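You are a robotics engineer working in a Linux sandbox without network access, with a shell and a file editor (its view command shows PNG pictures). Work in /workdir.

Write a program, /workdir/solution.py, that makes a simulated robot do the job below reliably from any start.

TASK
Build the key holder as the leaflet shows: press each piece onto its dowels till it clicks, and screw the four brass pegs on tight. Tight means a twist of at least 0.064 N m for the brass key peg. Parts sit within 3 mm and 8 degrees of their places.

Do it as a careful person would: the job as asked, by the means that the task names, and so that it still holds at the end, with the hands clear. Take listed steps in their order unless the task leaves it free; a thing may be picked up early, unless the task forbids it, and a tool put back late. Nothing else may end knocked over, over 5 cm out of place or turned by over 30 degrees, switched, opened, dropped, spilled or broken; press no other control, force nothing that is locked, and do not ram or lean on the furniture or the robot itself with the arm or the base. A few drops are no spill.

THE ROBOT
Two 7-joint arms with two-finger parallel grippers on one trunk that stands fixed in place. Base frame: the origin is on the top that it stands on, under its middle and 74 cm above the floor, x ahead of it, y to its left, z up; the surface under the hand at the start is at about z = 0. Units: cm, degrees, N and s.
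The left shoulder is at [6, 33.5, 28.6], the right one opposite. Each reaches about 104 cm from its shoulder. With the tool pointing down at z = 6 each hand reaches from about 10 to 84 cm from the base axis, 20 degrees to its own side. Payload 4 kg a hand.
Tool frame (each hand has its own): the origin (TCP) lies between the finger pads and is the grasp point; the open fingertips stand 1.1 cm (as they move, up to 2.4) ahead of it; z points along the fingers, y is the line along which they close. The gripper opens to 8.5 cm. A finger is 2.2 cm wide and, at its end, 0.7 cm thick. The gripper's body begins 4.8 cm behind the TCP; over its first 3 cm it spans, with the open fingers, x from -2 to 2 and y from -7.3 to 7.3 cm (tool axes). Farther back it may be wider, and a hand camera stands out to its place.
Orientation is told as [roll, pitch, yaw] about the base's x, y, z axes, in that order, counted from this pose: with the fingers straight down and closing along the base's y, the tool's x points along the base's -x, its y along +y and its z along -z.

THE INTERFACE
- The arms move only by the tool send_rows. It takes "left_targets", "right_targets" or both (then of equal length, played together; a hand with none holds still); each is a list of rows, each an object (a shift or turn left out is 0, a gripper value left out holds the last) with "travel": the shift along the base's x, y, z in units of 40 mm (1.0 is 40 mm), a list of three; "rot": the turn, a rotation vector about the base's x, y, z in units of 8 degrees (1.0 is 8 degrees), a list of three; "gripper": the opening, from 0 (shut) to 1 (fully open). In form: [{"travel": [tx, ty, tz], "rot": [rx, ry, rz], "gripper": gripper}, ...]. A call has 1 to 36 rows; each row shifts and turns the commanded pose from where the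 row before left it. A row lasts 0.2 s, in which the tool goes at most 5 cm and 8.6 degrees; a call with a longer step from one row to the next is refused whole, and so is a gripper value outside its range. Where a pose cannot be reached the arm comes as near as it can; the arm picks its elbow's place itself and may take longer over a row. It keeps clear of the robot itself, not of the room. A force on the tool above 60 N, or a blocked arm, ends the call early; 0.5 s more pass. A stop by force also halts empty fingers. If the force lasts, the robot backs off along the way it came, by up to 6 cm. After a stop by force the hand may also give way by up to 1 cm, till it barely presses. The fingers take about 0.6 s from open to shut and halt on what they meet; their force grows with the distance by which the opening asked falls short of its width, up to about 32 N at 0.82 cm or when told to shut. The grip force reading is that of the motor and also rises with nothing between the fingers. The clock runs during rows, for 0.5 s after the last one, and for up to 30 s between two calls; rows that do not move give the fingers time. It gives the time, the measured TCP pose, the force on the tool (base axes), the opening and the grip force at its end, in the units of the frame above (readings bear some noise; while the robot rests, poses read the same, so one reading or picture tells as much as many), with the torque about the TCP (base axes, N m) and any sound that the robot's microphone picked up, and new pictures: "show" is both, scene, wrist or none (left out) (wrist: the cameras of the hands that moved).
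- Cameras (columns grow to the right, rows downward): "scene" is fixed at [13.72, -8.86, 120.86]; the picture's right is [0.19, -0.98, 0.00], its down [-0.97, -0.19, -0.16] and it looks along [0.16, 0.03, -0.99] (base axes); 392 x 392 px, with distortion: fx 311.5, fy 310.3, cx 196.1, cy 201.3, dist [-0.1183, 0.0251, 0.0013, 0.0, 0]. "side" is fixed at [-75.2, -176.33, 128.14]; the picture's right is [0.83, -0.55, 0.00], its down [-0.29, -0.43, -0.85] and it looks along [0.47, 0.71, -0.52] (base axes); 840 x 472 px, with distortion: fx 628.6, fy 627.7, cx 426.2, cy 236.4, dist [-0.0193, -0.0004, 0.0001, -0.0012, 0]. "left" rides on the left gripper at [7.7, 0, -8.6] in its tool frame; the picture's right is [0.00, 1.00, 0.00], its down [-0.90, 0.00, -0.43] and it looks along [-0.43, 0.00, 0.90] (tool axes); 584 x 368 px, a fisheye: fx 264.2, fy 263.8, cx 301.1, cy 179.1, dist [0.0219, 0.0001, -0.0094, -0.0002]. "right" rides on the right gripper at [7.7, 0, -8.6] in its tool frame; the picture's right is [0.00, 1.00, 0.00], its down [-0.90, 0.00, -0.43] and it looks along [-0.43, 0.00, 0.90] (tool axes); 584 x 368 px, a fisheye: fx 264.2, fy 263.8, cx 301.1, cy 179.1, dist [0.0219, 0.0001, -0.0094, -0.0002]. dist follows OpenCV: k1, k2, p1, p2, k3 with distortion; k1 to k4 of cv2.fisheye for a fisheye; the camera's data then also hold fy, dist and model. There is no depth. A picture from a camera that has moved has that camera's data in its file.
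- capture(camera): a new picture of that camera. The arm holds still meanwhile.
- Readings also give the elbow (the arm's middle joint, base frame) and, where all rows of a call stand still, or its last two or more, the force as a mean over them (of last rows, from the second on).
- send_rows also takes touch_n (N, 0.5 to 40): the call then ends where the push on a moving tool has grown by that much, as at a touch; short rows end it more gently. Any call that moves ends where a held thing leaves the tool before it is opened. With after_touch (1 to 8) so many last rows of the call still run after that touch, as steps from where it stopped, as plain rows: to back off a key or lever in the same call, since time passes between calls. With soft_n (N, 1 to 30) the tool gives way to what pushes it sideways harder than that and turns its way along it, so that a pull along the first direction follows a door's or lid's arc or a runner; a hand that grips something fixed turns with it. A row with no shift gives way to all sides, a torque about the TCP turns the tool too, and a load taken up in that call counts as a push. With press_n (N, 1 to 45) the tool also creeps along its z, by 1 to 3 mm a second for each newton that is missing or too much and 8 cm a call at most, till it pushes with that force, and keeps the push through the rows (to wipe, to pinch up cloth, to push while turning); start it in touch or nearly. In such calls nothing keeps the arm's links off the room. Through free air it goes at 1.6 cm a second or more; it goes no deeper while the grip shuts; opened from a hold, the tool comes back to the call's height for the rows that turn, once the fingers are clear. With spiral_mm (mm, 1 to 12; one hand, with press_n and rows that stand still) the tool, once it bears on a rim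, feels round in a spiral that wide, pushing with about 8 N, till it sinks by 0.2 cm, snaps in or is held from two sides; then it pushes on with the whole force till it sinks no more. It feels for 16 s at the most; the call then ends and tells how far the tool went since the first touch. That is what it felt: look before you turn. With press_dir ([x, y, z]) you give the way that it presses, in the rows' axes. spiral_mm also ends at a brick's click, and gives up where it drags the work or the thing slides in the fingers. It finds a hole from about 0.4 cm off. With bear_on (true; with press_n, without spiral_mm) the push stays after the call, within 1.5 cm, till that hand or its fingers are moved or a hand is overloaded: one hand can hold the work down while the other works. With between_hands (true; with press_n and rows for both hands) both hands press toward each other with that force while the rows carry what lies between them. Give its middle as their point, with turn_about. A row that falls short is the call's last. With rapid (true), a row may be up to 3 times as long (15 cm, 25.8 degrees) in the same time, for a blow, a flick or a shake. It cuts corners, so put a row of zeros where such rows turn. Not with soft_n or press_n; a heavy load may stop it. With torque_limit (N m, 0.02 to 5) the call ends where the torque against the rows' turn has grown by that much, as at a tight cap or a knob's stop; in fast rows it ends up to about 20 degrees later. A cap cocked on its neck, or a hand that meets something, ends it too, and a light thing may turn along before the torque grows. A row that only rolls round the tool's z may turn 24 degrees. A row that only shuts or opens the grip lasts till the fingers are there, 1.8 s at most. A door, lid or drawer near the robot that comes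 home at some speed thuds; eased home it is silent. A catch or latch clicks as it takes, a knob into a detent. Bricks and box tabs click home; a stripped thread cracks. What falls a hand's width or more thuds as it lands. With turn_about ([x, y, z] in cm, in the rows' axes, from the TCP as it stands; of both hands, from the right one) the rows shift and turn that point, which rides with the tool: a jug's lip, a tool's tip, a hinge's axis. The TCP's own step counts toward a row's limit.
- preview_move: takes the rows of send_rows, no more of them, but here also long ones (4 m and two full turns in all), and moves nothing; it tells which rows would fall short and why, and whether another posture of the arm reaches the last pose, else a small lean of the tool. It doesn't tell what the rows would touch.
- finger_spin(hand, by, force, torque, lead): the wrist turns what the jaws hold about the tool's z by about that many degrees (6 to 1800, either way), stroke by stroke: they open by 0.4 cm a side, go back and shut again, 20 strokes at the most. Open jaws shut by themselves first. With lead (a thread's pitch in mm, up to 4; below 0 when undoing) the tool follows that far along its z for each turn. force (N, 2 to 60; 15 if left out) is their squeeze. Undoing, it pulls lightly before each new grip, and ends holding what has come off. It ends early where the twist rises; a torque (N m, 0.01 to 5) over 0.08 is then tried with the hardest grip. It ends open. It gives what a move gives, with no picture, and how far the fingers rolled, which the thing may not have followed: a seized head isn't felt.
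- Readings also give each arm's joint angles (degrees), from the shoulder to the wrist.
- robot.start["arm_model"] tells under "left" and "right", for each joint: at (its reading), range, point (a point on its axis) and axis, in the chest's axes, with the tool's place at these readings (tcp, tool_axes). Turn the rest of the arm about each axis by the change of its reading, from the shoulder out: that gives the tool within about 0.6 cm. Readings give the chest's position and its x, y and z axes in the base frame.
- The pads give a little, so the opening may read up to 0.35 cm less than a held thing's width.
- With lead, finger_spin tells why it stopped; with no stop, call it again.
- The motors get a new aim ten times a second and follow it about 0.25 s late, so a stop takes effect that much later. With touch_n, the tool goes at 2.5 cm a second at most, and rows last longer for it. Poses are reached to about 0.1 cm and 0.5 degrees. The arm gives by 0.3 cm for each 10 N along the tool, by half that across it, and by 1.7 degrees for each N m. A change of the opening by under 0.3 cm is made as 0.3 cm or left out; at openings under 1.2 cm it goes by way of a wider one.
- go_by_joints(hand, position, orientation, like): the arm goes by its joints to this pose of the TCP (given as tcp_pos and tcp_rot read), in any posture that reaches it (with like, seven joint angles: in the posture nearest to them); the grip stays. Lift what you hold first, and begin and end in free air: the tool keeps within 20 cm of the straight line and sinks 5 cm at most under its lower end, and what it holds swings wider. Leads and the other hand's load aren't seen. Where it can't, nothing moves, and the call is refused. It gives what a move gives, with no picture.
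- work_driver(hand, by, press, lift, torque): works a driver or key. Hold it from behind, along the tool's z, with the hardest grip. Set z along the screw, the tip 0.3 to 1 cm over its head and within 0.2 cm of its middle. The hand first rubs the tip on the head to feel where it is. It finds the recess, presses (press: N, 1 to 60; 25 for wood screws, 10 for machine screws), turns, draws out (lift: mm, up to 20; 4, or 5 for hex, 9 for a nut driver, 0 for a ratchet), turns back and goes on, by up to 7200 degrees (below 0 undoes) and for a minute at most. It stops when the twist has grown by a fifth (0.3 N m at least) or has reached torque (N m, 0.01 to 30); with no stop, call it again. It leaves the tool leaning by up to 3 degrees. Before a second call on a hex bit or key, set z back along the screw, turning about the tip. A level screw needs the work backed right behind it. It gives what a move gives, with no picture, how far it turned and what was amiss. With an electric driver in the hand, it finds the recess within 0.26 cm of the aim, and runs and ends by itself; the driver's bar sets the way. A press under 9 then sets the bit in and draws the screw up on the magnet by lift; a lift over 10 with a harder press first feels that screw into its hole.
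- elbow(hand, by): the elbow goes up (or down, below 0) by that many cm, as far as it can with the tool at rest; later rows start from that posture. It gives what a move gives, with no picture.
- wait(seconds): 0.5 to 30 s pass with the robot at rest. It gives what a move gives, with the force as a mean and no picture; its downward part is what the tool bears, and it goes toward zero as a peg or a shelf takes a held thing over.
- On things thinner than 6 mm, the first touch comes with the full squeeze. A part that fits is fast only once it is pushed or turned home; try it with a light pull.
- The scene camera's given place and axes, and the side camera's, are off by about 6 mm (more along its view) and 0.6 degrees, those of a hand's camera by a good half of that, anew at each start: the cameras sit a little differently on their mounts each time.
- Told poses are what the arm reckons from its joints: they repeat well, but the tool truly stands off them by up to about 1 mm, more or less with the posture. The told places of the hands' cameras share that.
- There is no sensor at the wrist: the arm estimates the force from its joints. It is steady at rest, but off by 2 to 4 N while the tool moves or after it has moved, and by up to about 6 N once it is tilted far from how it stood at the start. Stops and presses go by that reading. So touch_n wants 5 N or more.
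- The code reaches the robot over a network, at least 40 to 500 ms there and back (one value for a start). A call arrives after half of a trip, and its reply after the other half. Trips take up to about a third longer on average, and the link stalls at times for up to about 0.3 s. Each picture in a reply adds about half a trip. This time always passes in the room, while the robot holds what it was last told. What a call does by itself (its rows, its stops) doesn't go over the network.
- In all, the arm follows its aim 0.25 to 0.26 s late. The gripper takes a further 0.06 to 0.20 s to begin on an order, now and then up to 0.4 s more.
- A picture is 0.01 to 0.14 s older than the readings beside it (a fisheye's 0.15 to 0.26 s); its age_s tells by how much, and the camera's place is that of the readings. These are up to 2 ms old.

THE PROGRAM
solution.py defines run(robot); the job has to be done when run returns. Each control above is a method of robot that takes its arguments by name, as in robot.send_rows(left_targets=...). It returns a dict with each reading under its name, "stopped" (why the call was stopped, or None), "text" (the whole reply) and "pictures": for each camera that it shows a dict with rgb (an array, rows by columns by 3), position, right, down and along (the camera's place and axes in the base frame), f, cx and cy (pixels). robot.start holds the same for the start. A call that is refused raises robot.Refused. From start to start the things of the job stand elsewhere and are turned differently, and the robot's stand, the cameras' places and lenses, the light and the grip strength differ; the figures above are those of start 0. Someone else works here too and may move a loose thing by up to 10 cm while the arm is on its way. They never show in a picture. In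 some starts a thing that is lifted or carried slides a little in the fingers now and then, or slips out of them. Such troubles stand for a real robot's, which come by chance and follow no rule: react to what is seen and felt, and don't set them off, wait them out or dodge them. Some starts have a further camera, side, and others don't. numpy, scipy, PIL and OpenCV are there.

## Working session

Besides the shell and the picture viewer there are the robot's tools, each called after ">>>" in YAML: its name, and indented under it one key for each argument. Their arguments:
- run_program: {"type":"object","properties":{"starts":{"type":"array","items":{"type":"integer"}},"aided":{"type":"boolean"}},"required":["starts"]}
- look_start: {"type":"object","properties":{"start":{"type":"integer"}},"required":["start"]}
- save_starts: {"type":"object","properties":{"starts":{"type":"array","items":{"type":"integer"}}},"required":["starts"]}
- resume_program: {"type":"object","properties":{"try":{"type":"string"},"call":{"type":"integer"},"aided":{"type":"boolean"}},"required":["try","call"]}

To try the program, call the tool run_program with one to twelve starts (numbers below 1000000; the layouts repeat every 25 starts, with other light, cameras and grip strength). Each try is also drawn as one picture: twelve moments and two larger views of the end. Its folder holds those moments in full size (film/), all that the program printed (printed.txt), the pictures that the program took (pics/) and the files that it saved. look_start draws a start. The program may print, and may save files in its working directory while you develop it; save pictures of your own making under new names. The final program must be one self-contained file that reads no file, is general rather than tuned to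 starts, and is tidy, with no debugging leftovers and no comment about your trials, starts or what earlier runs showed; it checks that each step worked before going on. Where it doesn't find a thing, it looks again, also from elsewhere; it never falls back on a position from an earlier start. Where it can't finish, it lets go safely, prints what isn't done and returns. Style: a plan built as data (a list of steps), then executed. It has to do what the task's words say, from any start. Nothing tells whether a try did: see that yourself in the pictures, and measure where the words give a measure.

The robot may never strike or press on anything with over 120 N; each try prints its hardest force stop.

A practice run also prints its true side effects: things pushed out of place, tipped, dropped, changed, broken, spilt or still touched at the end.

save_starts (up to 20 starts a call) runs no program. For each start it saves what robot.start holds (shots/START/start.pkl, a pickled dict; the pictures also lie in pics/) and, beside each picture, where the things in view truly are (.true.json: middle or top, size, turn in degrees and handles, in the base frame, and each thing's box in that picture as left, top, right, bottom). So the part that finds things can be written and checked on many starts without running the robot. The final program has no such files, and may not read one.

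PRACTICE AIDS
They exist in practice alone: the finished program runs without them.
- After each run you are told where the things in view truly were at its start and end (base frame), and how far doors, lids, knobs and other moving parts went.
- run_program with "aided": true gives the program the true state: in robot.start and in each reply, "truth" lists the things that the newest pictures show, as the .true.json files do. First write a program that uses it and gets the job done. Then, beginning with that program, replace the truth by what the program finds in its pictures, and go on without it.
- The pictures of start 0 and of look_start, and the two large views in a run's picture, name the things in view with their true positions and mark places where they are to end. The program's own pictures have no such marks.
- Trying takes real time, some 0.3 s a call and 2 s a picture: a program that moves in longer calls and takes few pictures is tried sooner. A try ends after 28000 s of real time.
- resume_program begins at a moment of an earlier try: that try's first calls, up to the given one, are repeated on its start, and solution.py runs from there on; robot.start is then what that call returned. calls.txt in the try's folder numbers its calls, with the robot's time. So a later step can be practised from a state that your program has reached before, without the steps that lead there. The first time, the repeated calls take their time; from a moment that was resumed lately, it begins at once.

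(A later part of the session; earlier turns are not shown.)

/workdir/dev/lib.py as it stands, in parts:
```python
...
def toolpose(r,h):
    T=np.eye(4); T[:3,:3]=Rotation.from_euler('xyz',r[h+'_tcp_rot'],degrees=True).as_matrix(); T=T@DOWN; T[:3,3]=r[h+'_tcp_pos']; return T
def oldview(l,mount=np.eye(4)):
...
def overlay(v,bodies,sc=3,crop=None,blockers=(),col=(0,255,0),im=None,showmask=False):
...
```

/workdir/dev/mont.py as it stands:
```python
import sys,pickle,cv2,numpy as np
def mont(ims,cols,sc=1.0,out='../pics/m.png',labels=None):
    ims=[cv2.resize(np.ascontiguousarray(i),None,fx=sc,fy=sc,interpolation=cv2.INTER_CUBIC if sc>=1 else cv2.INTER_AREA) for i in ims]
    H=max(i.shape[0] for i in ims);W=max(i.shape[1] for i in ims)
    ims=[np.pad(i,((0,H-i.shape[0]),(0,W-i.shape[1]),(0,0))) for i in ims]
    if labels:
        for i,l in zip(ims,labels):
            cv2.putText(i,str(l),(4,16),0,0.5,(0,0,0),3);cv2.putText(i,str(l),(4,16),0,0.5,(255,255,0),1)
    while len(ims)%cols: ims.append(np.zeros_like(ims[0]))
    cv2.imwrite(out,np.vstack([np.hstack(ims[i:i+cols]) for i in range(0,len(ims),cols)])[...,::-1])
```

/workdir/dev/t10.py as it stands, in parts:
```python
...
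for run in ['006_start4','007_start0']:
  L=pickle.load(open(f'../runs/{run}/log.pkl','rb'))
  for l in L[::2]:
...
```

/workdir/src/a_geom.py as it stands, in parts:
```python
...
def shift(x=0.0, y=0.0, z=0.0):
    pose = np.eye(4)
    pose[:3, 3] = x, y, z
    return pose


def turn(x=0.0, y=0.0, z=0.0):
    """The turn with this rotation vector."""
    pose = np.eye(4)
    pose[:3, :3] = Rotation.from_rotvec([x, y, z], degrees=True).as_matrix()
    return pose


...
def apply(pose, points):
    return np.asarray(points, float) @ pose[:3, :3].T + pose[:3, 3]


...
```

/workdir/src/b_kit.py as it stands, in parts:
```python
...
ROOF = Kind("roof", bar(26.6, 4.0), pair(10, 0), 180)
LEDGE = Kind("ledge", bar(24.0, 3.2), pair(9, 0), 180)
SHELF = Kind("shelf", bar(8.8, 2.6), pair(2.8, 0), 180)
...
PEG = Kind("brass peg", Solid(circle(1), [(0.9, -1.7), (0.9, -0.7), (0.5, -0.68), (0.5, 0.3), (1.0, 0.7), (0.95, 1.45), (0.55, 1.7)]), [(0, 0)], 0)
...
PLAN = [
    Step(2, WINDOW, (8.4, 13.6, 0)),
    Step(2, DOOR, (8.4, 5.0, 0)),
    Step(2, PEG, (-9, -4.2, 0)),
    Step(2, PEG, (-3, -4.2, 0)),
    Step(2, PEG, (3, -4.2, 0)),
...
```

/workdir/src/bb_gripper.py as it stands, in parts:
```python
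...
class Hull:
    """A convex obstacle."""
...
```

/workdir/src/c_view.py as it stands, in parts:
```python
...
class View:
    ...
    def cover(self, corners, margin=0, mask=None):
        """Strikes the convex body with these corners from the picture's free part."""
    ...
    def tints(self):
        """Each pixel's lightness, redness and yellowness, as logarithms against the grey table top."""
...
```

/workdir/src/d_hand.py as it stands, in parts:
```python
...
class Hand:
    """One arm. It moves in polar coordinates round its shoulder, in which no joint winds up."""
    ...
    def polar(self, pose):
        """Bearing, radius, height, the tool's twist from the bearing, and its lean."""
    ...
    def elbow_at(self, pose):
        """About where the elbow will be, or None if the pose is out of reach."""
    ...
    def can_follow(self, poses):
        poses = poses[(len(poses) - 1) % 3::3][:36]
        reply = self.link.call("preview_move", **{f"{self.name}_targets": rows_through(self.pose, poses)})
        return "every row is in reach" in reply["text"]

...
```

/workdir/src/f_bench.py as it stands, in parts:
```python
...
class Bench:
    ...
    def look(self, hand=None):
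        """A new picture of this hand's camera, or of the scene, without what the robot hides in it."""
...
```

>>> run_program:
  starts: [16,8,10,22]
  aided: true

```text
start 16: the program ran to its end; ended at 133 s after 66 calls; force stops 0; side effects: none; picture: runs/011_start16/film.png
truly, at the start (base frame, cm): miniature ledge middle [29.1, 14.3, 1.6], turned 8.0 degrees; miniature roof middle [35.5, -24.0, 2.0], turned -14.0 degrees; miniature shelf middle [51.8, 26.9, 0.7], turned 105.0 degrees; miniature stove middle [37.8, 39.7, 1.1], turned 20.0 degrees; miniature pot middle [28.6, 27.1, 1.0], turned -163.0 degrees; miniature mortar middle [27.1, 45.4, 1.1], turned -32.0 degrees; miniature pestle middle [25.7, 36.3, 0.9], turned 65.0 degrees; miniature door middle [37.3, 49.6, 0.8], turned -116.0 degrees; miniature window middle [32.9, -57.5, 0.8], turned -173.0 degrees; miniature water jar middle [56.6, -44.4, 1.0], turned -125.0 degrees; miniature cheese middle [27.1, -39.1, 0.9], turned 0.0 degrees; miniature sieve middle [62.6, -34.6, 0.8], turned 44.0 degrees; brass key peg middle [16.5, -52.6, 1.0], turned -157.0 degrees; brass key peg middle [21.7, -41.6, 1.0], turned -55.0 degrees; brass key peg middle [41.9, -38.6, 1.0], turned 180.0 degrees; brass key peg middle [36.3, -48.8, 1.0], turned -87.0 degrees
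truly, at the end (base frame, cm): miniature ledge middle [29.1, 14.3, 1.6], turned 8.0 degrees; miniature roof middle [35.5, -24.0, 2.0], turned -14.0 degrees; miniature shelf middle [51.8, 26.9, 0.7], turned 105.0 degrees; miniature stove middle [37.8, 39.7, 1.1], turned 20.0 degrees; miniature pot middle [28.6, 27.1, 1.0], turned -163.0 degrees; miniature mortar middle [27.1, 45.4, 1.1], turned -32.0 degrees; miniature pestle middle [25.7, 36.3, 0.9], turned 65.0 degrees; miniature door middle [37.3, 49.6, 0.8], turned -116.0 degrees; miniature window middle [32.9, -57.5, 0.8], turned -173.0 degrees; miniature water jar middle [56.6, -44.4, 1.0], turned -125.0 degrees; miniature cheese middle [27.1, -39.1, 0.9], turned 0.0 degrees; miniature sieve middle [62.6, -34.6, 0.8], turned 44.0 degrees; brass key peg middle [16.5, -52.6, 1.0], turned -157.0 degrees; brass key peg middle [21.7, -41.6, 1.0], turned -55.0 degrees; brass key peg middle [41.9, -38.6, 1.0], turned 180.0 degrees; brass key peg middle [36.3, -48.8, 1.0], turned -87.0 degrees
t 46.0 board [25.52 -3.97] -90.15419217588888 (array([-67., -33.]), array([67., 53.])) [np.float64(30.0), np.float64(-50.0)]
left [ 0.48  0.4   0.29  0.24 -0.08 -0.18]
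right [ 0.    0.3  -0.32  0.23  0.19  0.05]
t 132.2 19 (array([[-0.  ,  1.  ,  0.  , 69.72],
       [-1.  , -0.  ,  0.  , 47.92],
       [ 0.  ,  0.  ,  1.  ,  0.  ],
       [ 0.  ,  0.  ,  0.  ,  1.  ]]), np.float64(0.4069380973879661))

start 8: the program ran to its end; ended at 139 s after 70 calls; force stops 0; side effects: none; picture: runs/011_start8/film.png
truly, at the start (base frame, cm): miniature ledge middle [24.9, 14.0, 0.7], turned 170.0 degrees; miniature roof middle [35.5, -29.0, 2.0], turned -13.0 degrees; miniature shelf middle [56.1, 39.1, 0.7], turned 168.0 degrees; miniature stove middle [43.1, 10.7, 1.1], turned 14.0 degrees; miniature pot middle [18.8, 33.4, 1.0], turned -122.0 degrees; miniature mortar middle [28.7, 27.3, 1.1], turned -63.0 degrees; miniature pestle middle [31.5, 42.8, 0.9], turned -81.0 degrees; miniature door middle [43.5, 26.7, 0.8], turned -2.0 degrees; miniature window middle [60.9, -43.8, 0.8], turned -12.0 degrees; miniature water jar middle [46.6, -42.9, 1.0], turned 136.0 degrees; miniature cheese middle [56.8, -38.2, 0.9], turned -87.0 degrees; miniature sieve middle [40.5, -56.0, 0.8], turned 37.0 degrees; brass key peg middle [38.2, -39.2, 1.0], turned 95.0 degrees; brass key peg middle [13.4, -48.1, 1.0], turned -101.0 degrees; brass key peg middle [21.8, -44.4, 1.0], turned 104.0 degrees; brass key peg middle [13.9, -54.4, 1.0], turned -48.0 degrees
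truly, at the end (base frame, cm): miniature ledge middle [24.9, 14.0, 0.7], turned 170.0 degrees; miniature roof middle [35.5, -29.0, 2.0], turned -13.0 degrees; miniature shelf middle [56.1, 39.1, 0.7], turned 168.0 degrees; miniature stove middle [43.1, 10.7, 1.1], turned 14.0 degrees; miniature pot middle [18.8, 33.4, 1.0], turned -122.0 degrees; miniature mortar middle [28.7, 27.3, 1.1], turned -63.0 degrees; miniature pestle middle [31.5, 42.8, 0.9], turned -81.0 degrees; miniature door middle [43.5, 26.7, 0.8], turned -2.0 degrees; miniature window middle [60.9, -43.8, 0.8], turned -12.0 degrees; miniature water jar middle [46.6, -42.9, 1.0], turned 136.0 degrees; miniature cheese middle [56.8, -38.2, 0.9], turned -87.0 degrees; miniature sieve middle [40.5, -56.0, 0.8], turned 37.0 degrees; brass key peg middle [38.2, -39.2, 1.0], turned 95.0 degrees; brass key peg middle [13.4, -48.1, 1.0], turned -101.0 degrees; brass key peg middle [21.8, -44.4, 1.0], turned 104.0 degrees; brass key peg middle [13.9, -54.4, 1.0], turned -48.0 degrees
t 42.5 board [25.48 -8.93] -90.30831974515303 (array([-67., -35.]), array([67., 52.])) [np.float64(20.0), np.float64(-60.0)]
left [ 0.15  0.1  -0.3  -0.14 -0.38 -0.25]
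right [-0.23  0.17 -0.21  0.15  0.08  0.17]
t 138.7 21 (array([[-0.01,  1.  ,  0.  , 68.74],
       [-1.  , -0.01,  0.  , 39.84],
       [ 0.  ,  0.  ,  1.  ,  0.  ],
       [ 0.  ,  0.  ,  0.  ,  1.  ]]), np.float64(0.3857969488534662))

start 10: the program ran to its end; ended at 159 s after 109 calls; force stops 0; side effects: none; picture: runs/011_start10/film.png
truly, at the start (base frame, cm): miniature ledge middle [56.7, 32.8, 1.6], turned -72.0 degrees; miniature roof middle [25.8, 3.9, 2.0], turned -58.0 degrees; miniature shelf middle [71.1, 57.4, 0.7], turned -171.0 degrees; miniature stove middle [70.5, 37.2, 1.1], turned 80.0 degrees; miniature pot middle [60.8, 50.1, 1.0], turned -20.0 degrees; miniature mortar middle [48.6, 52.3, 1.1], turned 36.0 degrees; miniature pestle middle [76.1, 49.2, 0.9], turned 162.0 degrees; miniature door middle [59.9, 63.2, 0.8], turned 44.0 degrees; miniature window middle [1.4, 12.9, 0.8], turned 159.0 degrees; miniature water jar middle [13.7, -0.6, 1.0], turned -15.0 degrees; miniature cheese middle [11.1, -10.8, 0.9], turned -15.0 degrees; miniature sieve middle [16.7, -19.5, 0.8], turned 103.0 degrees; brass key peg middle [19.9, -14.3, 1.0], turned -77.0 degrees; brass key peg middle [38.8, -12.7, 1.0], turned 96.0 degrees; brass key peg middle [-7.9, 6.6, 1.0], turned -130.0 degrees; brass key peg middle [4.2, -9.4, 1.0], turned -169.0 degrees
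truly, at the end (base frame, cm): miniature ledge middle [56.7, 32.8, 1.6], turned -72.0 degrees; miniature roof middle [25.8, 3.9, 2.0], turned -58.0 degrees; miniature shelf middle [71.1, 57.4, 0.7], turned -171.0 degrees; miniature stove middle [70.5, 37.2, 1.1], turned 80.0 degrees; miniature pot middle [60.8, 50.1, 1.0], turned -20.0 degrees; miniature mortar middle [48.6, 52.3, 1.1], turned 36.0 degrees; miniature pestle middle [76.1, 49.2, 0.9], turned 162.0 degrees; miniature door middle [59.9, 63.2, 0.8], turned 44.0 degrees; miniature window middle [1.4, 12.9, 0.8], turned 159.0 degrees; miniature water jar middle [13.7, -0.6, 1.0], turned -15.0 degrees; miniature cheese middle [11.1, -10.8, 0.9], turned -15.0 degrees; miniature sieve middle [16.7, -19.5, 0.8], turned 103.0 degrees; brass key peg middle [19.9, -14.3, 1.0], turned -77.0 degrees; brass key peg middle [38.8, -12.7, 1.0], turned 96.0 degrees; brass key peg middle [-7.9, 6.6, 1.0], turned -130.0 degrees; brass key peg middle [4.2, -9.4, 1.0], turned -169.0 degrees
t 49.9 board [32.84 25.08] -135.1923679313841 (array([-66., -33.]), array([70., 52.])) [np.float64(60.0), np.float64(10.0)]
left [-0.07  0.41 -0.18 -0.15 -0.01 -0.  ]
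right [-0.08  0.24 -0.03  0.26  0.23  0.16]
Looking from elsewhere: the left hand finds no free way.
Looking from elsewhere: the left hand finds no free way.
Looking from elsewhere: the left hand finds no free way.
Looking from elsewhere: the left hand finds no free way.
Looking from elsewhere: the left hand finds no free way.
Looking from elsewhere: the left hand finds no free way.
Looking from elsewhere: the left hand finds no free way.
Looking from elsewhere: the left hand finds no free way.
Looking from elsewhere: the left hand finds no free way.
t 158.2 21 (array([[ -0.71,   0.7 ,   0.  , 101.01],
       [ -0.7 ,  -0.71,   0.  ,  30.42],
       [  0.  ,   0.  ,   1.  ,   0.  ],
       [  0.  ,   0.  ,   0.  ,   1.  ]]), np.float64(0.41652694802420837))

start 22: the program ran to its end; ended at 109 s after 63 calls; force stops 0; side effects: none; picture: runs/011_start22/film.png
truly, at the start (base frame, cm): miniature ledge middle [16.1, 13.5, 1.6], turned 0.0 degrees; miniature roof middle [25.5, -24.0, 2.0], turned -14.0 degrees; miniature shelf middle [21.7, 23.7, 0.7], turned -78.0 degrees; miniature stove middle [37.1, 15.2, 1.1], turned -123.0 degrees; miniature pot middle [42.9, 26.9, 1.0], turned -53.0 degrees; miniature mortar middle [39.3, 40.5, 1.1], turned -120.0 degrees; miniature pestle middle [26.9, 23.6, 0.9], turned 9.0 degrees; miniature door middle [6.8, 41.6, 0.8], turned 81.0 degrees; miniature window middle [34.5, -55.9, 0.8], turned 140.0 degrees; miniature water jar middle [46.4, -38.7, 1.0], turned -13.0 degrees; miniature cheese middle [31.9, -44.6, 0.9], turned 106.0 degrees; miniature sieve middle [31.4, -36.3, 0.8], turned 137.0 degrees; brass key peg middle [25.7, -43.3, 1.0], turned 96.0 degrees; brass key peg middle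 [15.3, -52.9, 1.0], turned -47.0 degrees; brass key peg middle [19.7, -42.5, 1.0], turned 165.0 degrees; brass key peg middle [24.0, -37.6, 1.0], turned -65.0 degrees
truly, at the end (base frame, cm): miniature ledge middle [16.1, 13.5, 1.6], turned 0.0 degrees; miniature roof middle [25.5, -24.0, 2.0], turned -14.0 degrees; miniature shelf middle [21.7, 23.7, 0.7], turned -78.0 degrees; miniature stove middle [37.1, 15.2, 1.1], turned -123.0 degrees; miniature pot middle [42.9, 26.9, 1.0], turned -53.0 degrees; miniature mortar middle [39.3, 40.5, 1.1], turned -120.0 degrees; miniature pestle middle [26.9, 23.6, 0.9], turned 9.0 degrees; miniature door middle [6.8, 41.6, 0.8], turned 81.0 degrees; miniature window middle [34.5, -55.9, 0.8], turned 140.0 degrees; miniature water jar middle [46.4, -38.7, 1.0], turned -13.0 degrees; miniature cheese middle [31.9, -44.6, 0.9], turned 106.0 degrees; miniature sieve middle [31.4, -36.3, 0.8], turned 137.0 degrees; brass key peg middle [25.7, -43.3, 1.0], turned 96.0 degrees; brass key peg middle [15.3, -52.9, 1.0], turned -47.0 degrees; brass key peg middle [19.7, -42.5, 1.0], turned 165.0 degrees; brass key peg middle [24.0, -37.6, 1.0], turned -65.0 degrees
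t 44.6 board [15.54 -4.02] -90.39128929922663 (array([-67., -33.]), array([67., 53.])) [np.float64(30.0), np.float64(-50.0)]
left [-0.04 -0.01 -0.21  0.18 -0.44 -0.11]
right [-0.44  0.15  0.47 -0.21  0.72  0.33]
t 108.9 18 (array([[-0.01,  1.  ,  0.  , 60.71],
       [-1.  , -0.01,  0.  , 48.62],
       [ 0.  ,  0.  ,  1.  ,  0.  ],
       [ 0.  ,  0.  ,  0.  ,  1.  ]]), np.float64(0.45816324153242427))
```

```bash
cd /workdir/dev; cat > t24.py <<'EOF'
from lib import *
run=sys.argv[1]; L=pickle.load(open(f'../runs/{run}/log.pkl','rb'))
sel=[l for l in L if l[0]==sys.argv[2]]
mont([l[1]['rgb'] for l in sel],3,1.0,labels=['%s %s'%(l[2]['camera'],np.round(l[2].get(l[2]['camera']+'_tcp_pos',0))) for l in sel])
C=pickle.load(open(f'../runs/{run}/calls.pkl','rb'))
for c in C:
    if c[1]=='preview_move' and 'every row' not in c[3]['text']: print(c[3]['text'][:420].replace('\n',' '))
EOF
python t24.py 011_start10 sweep | cut -c1-400 | head -12
```

```text
left hand would fall short: row 6, 7, 8, 9 (row 6: joint 1 at its end (1 is at the shoulder); short by 8.3 cm and 9.0 degrees; another posture of the arm reaches the last pose)
left hand would fall short: row 8, 9, 10 (row 8: joint 1 at its end (1 is at the shoulder); short by 8.1 cm and 13.0 degrees; another posture of the arm reaches the last pose)
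left hand would fall short: row 6, 7, 8, 9 (row 6: joint 1 at its end (1 is at the shoulder); short by 8.3 cm and 9.0 degrees; another posture of the arm reaches the last pose)
left hand would fall short: row 8, 9, 10 (row 8: joint 1 at its end (1 is at the shoulder); short by 8.1 cm and 13.0 degrees; another posture of the arm reaches the last pose)
left hand would fall short: row 6, 7, 8, 9, 10 (row 6: joint 1 at its end (1 is at the shoulder); short by 2.9 cm and 3.0 degrees; another posture of the arm reaches the last pose)
left hand would fall short: row 9, 10, 11 (row 9: joint 1 at its end (1 is at the shoulder); short by 5.4 cm and 9.0 degrees; another posture of the arm reaches the last pose)
left hand would fall short: row 6, 7, 8, 9 (row 6: joint 1 at its end (1 is at the shoulder); short by 8.3 cm and 0.0 degrees; another posture of the arm reaches the last pose)
left hand would fall short: row 8, 9, 10 (row 8: joint 1 at its end (1 is at the shoulder); short by 8.2 cm and 0.0 degrees; another posture of the arm reaches the last pose)
left hand would fall short: row 6, 7, 8, 9 (row 6: joint 1 at its end (1 is at the shoulder); short by 8.3 cm and 0.0 degrees; another posture of the arm reaches the last pose)
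left hand would fall short: row 8, 9, 10 (row 8: joint 1 at its end (1 is at the shoulder); short by 8.2 cm and 0.0 degrees; another posture of the arm reaches the last pose)
left hand would fall short: row 6, 7, 8, 9, 10 (row 6: joint 1 at its end (1 is at the shoulder); short by 2.9 cm and 0.0 degrees; another posture of the arm reaches the last pose)
left hand would fall short: row 9, 10, 11 (row 9: joint 1 at its end (1 is at the shoulder); short by 5.5 cm and 0.0 degrees; another posture of the arm reaches the last pose)
```

View /workdir/pics/m.png

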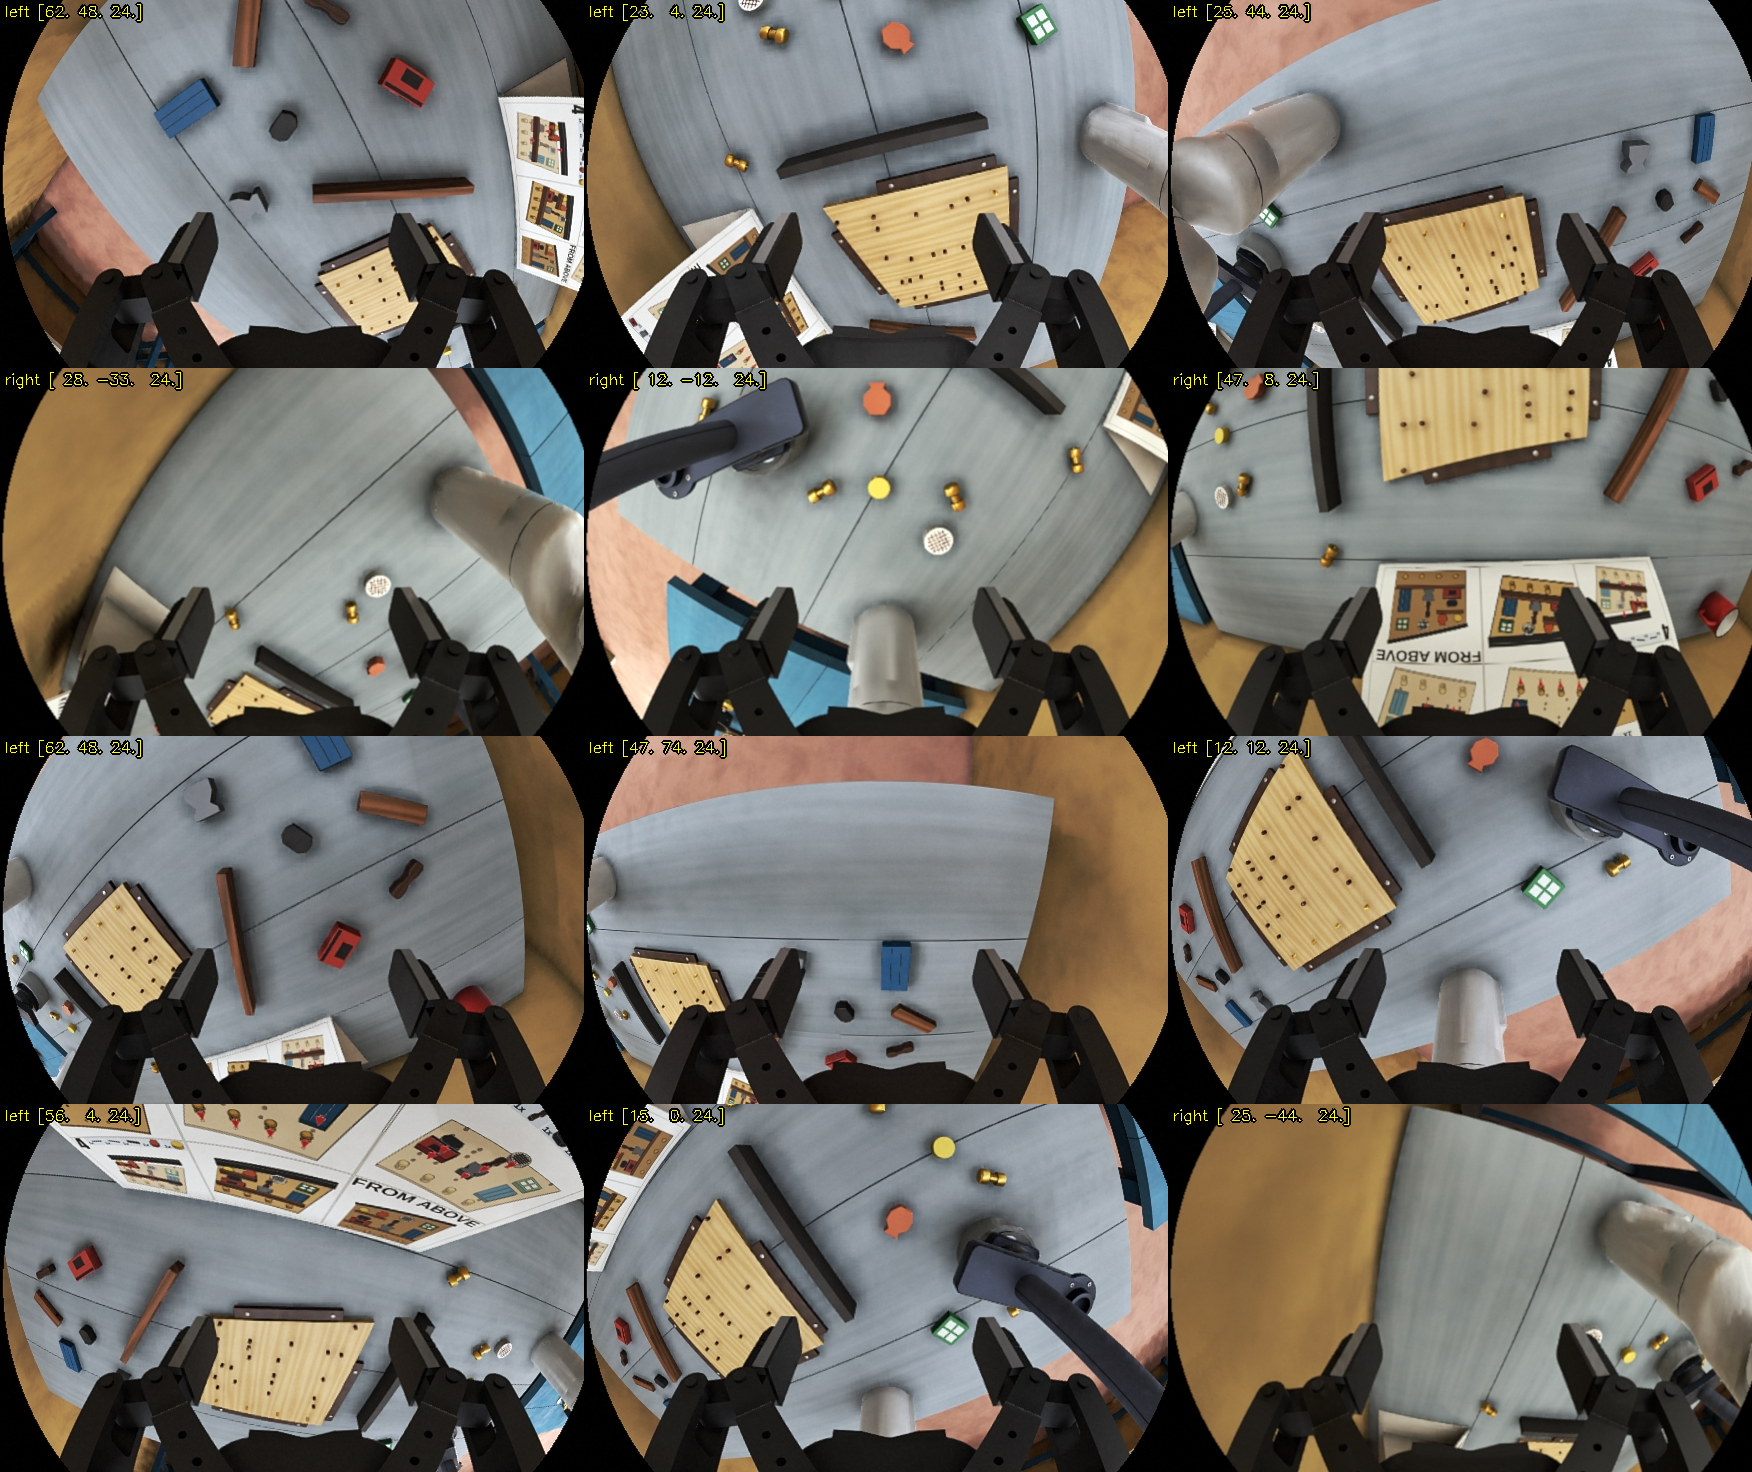

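```bash
cd /workdir/dev; cat > t25.py <<'EOF'
from lib import *
class FL: reading=pickle.load(open('../shots/0/start.pkl','rb'))
H={h:Hand(FL,h) for h in ('left','right')}
for run in sys.argv[1:]:
    C=pickle.load(open(f'../runs/{run}/calls.pkl','rb')); t=0
    for c in C:
        if c[1]=='send_rows':
            h='left' if 'left_targets' in c[2] else 'right'; r=c[3]; T=toolpose(r,h); e=H[h].elbow_at(T)
            print(c[0][:6],h[0],H[h].polar(T).round(),np.round(r[h+'_joint angles']).astype(int),np.round(r[h+'_elbow']),None if e is None else e.round(),len(c[2][h+'_targets'])*0.2+.5,'%.1f'%(r['time']-t)); t=r['time']
EOF
python t25.py 011_start10 | cut -c1-170
```

```text
bearin l [ 23.  28.  30. 337.  -0.  -0.] [  36   -7   54  112    6   72 -164] [ 3. 36. 70.] [12. 20. 68.] 1.7000000000000002 1.9
bearin r [46. 28. 30. 46. -0. -0.] [ 44  -3  -2 111   0  72 134] [  5. -35.  71.] [ 20. -43.  67.] 2.1 2.3
bearin r [ 10.  27.  26. 180.   0.   0.] [ 20  -2  10 118   0  64   0] [  5. -34.  71.] [  5. -36.  71.] 5.9 8.3
bearin l [-21.  33.  15. 117.   0.   0.] [ 36  16  19 121  -7  44  71] [16. 27. 69.] [21. 38. 67.] 7.7 8.2
bearin l [-22.  33.  15. 110.   0.   0.] [ 36  16  17 122  -7  43  77] [16. 26. 69.] [22. 39. 67.] 1.3 1.6
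bearin l [-22.  33.  15. 180.  -0.  -0.] [ 50  18  35 122 -14  44  16] [15. 23. 69.] [18. 32. 69.] 3.3000000000000003 4.3
bearin l [-22.  33.  15. 250.  -0.   0.] [ 63  21  53 122 -23  47 -43] [14. 19. 68.] [15. 24. 69.] 3.3000000000000003 4.3
bearin l [ 60.  27.  26. 180.  -0.  -0.] [ 20 -12  71 119  12  65 -16] [-2. 37. 70.] [ 3. 34. 71.] 4.1 5.1
bearin r [ 60.  62.  15. 110.   0.  -0.] [ 53  51 -16  58  13  73  63] [26. -7. 55.] [28. -8. 54.] 4.7 5.2
bearin r [ 60.  62.  15. 180.   0.  -0.] [60 50  1 58 -1 72  1] [22. -5. 56.] [24. -6. 56.] 3.3000000000000003 4.4
bearin r [ 60.  62.  15. 250.   0.   0.] [ 67  50  16  58 -13  73 -63] [19. -3. 55.] [20. -4. 55.] 3.3000000000000003 4.3
sweep r [ 10.  27.  26. 181.  -0.  -0.] [ 31  -3  20 118   1  64  -2] [  5. -34.  71.] [  5. -36.  71.] 4.7 6.5
sweep l [ 15.  58.  24. 180.   0.   0.] [138 -51 118  62  44  88 -24] [31. 53. 56.] [32. 42. 61.] 4.300000000000001 5.1
sweep l [-60.  34.  24.  90.  -1.  -0.] [175 -26  96 112  27  67  60] [24. 33. 67.] [21. 33. 68.] 5.7 18.6
sweep l [ 30.  22.  24. 270.  -1.  -1.] [ 97  13 143 128 -10  62 -68] [ 6. 23. 69.] [ 6. 24. 70.] 7.7 8.6
sweep l [ 30.  22.  24. 270.  -1.  -1.] [ 97  13 143 128 -10  62 -68] [ 6. 23. 69.] [ 6. 24. 70.] 1.1 1.5
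sweep l [ 60.  27.  26. 180.   0.  -0.] [ 90   3 156 118  -1  64   7] [ 8. 31. 71.] [ 3. 33. 71.] 3.1 4.1
sweep r [ -0.  22.  24. 270.   0.   0.] [ 21  -8  19 127   3  61 -93] [  1. -36.  70.] [  1. -25.  70.] 4.1 4.6
sweep r [ 75.  22.  24. 180.   0.  -0.] [ 65  -7  -8 126  -1  61   2] [  4. -38.  70.] [  8. -39.  70.] 5.7 6.6
sweep r [45. 58. 24. 90.  0. -0.] [41 40 -7 61  5 79 87] [ 27. -15.  61.] [ 31. -19.  59.] 3.9000000000000004 4.9
sweep r [ 10.  27.  26. 180.   0.  -0.] [ 28  -2  18 118   0  64   0] [  5. -34.  71.] [  5. -36.  71.] 4.7 5.6
sweep l [ 15.  58.  24. 270.   0.   0.] [ 147  -43  146   61   23   81 -102] [31. 47. 59.] [34. 36. 60.] 4.300000000000001 4.9
sweep l [ 45.  58.  24. 270.  -0.   0.] [ 118  -43  148   61   21   81 -101] [21. 57. 60.] [29. 49. 60.] 3.1 4.0
sweep l [-75.  22.  24. 180.  -0.  -0.] [156 -24  59 128  23  67 -34] [22. 39. 67.] [ 8. 39. 70.] 7.7 8.7
sweep l [-30.  58.  24. 180.  -0.  -0.] [ 46  42  36  62 -24  82  16] [26. 13. 59.] [30. 21. 61.] 4.5 7.6
sweep l [-75.  34.  24. 180.   0.   0.] [ 94   9  22 110  -4  62   5] [ 6. 26. 70.] [11. 27. 70.] 4.1 5.0
sweep l [ 60.  27.  26. 180.   0.  -0.] [ 23 -13  72 119  14  66 -18] [-2. 37. 70.] [ 3. 34. 71.] 5.5 6.5
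sweep r [-30.  22.  24. 270.   0.  -0.] [  4 -10  29 127   5  61 -97] [ -1. -34.  70.] [  6. -24.  70.] 4.9 5.5
```

```bash
cd /workdir/dev; cat > runlib.py <<'EOF'
from lib import *
KINDS=list({s.kind.name:s.kind for s in PLAN}.values())
def kind_of(t):
    n=t['name']
    return [k for k in KINDS if k.name.split()[-1]==n.split()[-1]][0]
def true_pose(t):
    k=kind_of(t); x,y,z=t['centre']; P=shift(x,y,0)@turn(z=t['yaw'])
    if k is PEG and z<1.3: return P@shift(z=0.95)@turn(y=-88)
    if k in (LEDGE,SHELF,ROOF) and z<0.9: return P@shift(z=0.7)@turn(x=90)
    return P@shift(z=k.height/2+(1.2 if z>k.height/2+0.6 else 0))@turn(z=13.5 if k is ROOF else 0)
class Replay:
    class Refused(Exception): pass
    def __init__(s,n): s.start=pickle.load(open(f'../shots/{n%25}/start.pkl','rb'))
    def capture(s,camera): return {'pictures':{camera:s.pic}}
def load(run):
    L=pickle.load(open(f'../runs/{run}/log.pkl','rb')); r=Replay(int(run.split('start')[1])); b=Bench(r)
    if os.path.exists(f'../runs/{run}/bench.pkl'):
        d=pickle.load(open(f'../runs/{run}/bench.pkl','rb')); b.board=d['board']; b.table=d['table']; b.furniture={k:Hull(c) for k,c in d['furniture'].items()}
        for h,m,p in zip(b.hands,d['mounts'],d['parking']): h.mount=m; b.parking[h]=p
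    def view(i):
        l=L[i]; r.pic=l[1]; b.link.reading=l[2]; h={x.name:x for x in b.hands}.get(l[2]['camera']); v=b.look(h); v.hand=h; v.tag=l[0]; v.truth=l[2].get('truth'); return v
    return b,L,view
def all_truth(L,sel=None):
    th={}
    for l in L:
        for t in l[2].get('truth') or []: th[(t['name'],tuple(t['centre']))]=t
    return list(th.values())
EOF
cat > t26.py <<'EOF'
from runlib import *
R={}; crops={}
for run in sorted(glob.glob('../runs/011*')):
    b,L,view=load(os.path.basename(run)); T=all_truth(L)
    for i,l in enumerate(L):
        if l[0]!='sweep': continue
        v=view(i)
        for t in T:
            k=kind_of(t); P=true_pose(t)
            if np.linalg.norm(P[:3,3]-v.eye)>47: continue
            m=np.ones_like(v.free); v.cover(apply(P,k.solid.corners),0,m); m=cv2.erode(1-m,np.ones((3,3)))>0
            if m.sum()<20 or v.free[m].mean()<0.99: continue
            R.setdefault(k.name,[]).append(v.tints[m])
            crops.setdefault(k.name,[]).append(overlay(v,[],2,(P[:3,3],32)))
for k,a in R.items():
    A=np.concatenate(a); med=np.array([np.median(x,0) for x in a]); mean=np.array([np.mean(x,0) for x in a])
    print('%-10s'%k,len(a),'pix',np.percentile(A,10,axis=0).round(2),np.percentile(A,90,axis=0).round(2),'mean',mean.mean(0).round(2),mean.std(0).round(2),'sd',np.mean([x[:,0].std() for x in a]).round(2))
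mont([c[min(len(c)-1,j*len(c)//12)] for c in crops.values() for j in range(12)],12,1.0)
EOF
python t26.py
```

```text
ledge      7 pix [-1.45  0.29  0.18] [-0.46  0.49  0.38] mean [-0.9   0.4   0.28] [0.14 0.02 0.03] sd 0.36
stove      10 pix [-1.24  0.28  0.04] [-0.31  1.03  0.16] mean [-0.74  0.76  0.1 ] [0.13 0.05 0.02] sd 0.33
pot        7 pix [-1.82  0.03 -0.  ] [-0.7   0.1   0.07] mean [-1.13  0.07  0.03] [0.17 0.01 0.01] sd 0.36
mortar     9 pix [-1.06  0.01 -0.02] [0.   0.05 0.02] mean [-0.35  0.03  0.  ] [0.09 0.01 0.  ] sd 0.39
door       6 pix [-0.94 -0.51 -0.31] [-0.45 -0.31 -0.2 ] mean [-0.68 -0.4  -0.26] [0.12 0.05 0.03] sd 0.24
roof       5 pix [-1.49  0.06  0.03] [-0.69  0.12  0.1 ] mean [-1.04  0.1   0.07] [0.07 0.01 0.01] sd 0.27
window     7 pix [-1.29 -0.44  0.05] [0.43 0.04 0.4 ] mean [-0.29 -0.2   0.23] [0.1  0.01 0.01] sd 0.64
water jar  13 pix [-0.92  0.42  0.16] [-0.14  0.69  0.37] mean [-0.4   0.58  0.3 ] [0.1  0.04 0.02] sd 0.3
brass peg  37 pix [-1.03  0.11  0.24] [0.09 0.39 0.88] mean [-0.49  0.25  0.61] [0.09 0.04 0.09] sd 0.4
sieve      7 pix [-0.32  0.05  0.03] [0.38 0.14 0.11] mean [0.11 0.09 0.07] [0.06 0.02 0.01] sd 0.27
cheese     9 pix [-0.9   0.1   0.51] [0.16 0.23 0.89] mean [-0.17  0.16  0.74] [0.12 0.02 0.03] sd 0.39
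shelf      7 pix [-0.86  0.31  0.16] [-0.29  0.49  0.37] mean [-0.63  0.41  0.28] [0.08 0.03 0.06] sd 0.27
pestle     7 pix [-1.63  0.08  0.02] [-0.41  0.33  0.2 ] mean [-0.97  0.21  0.1 ] [0.18 0.05 0.04] sd 0.41
```

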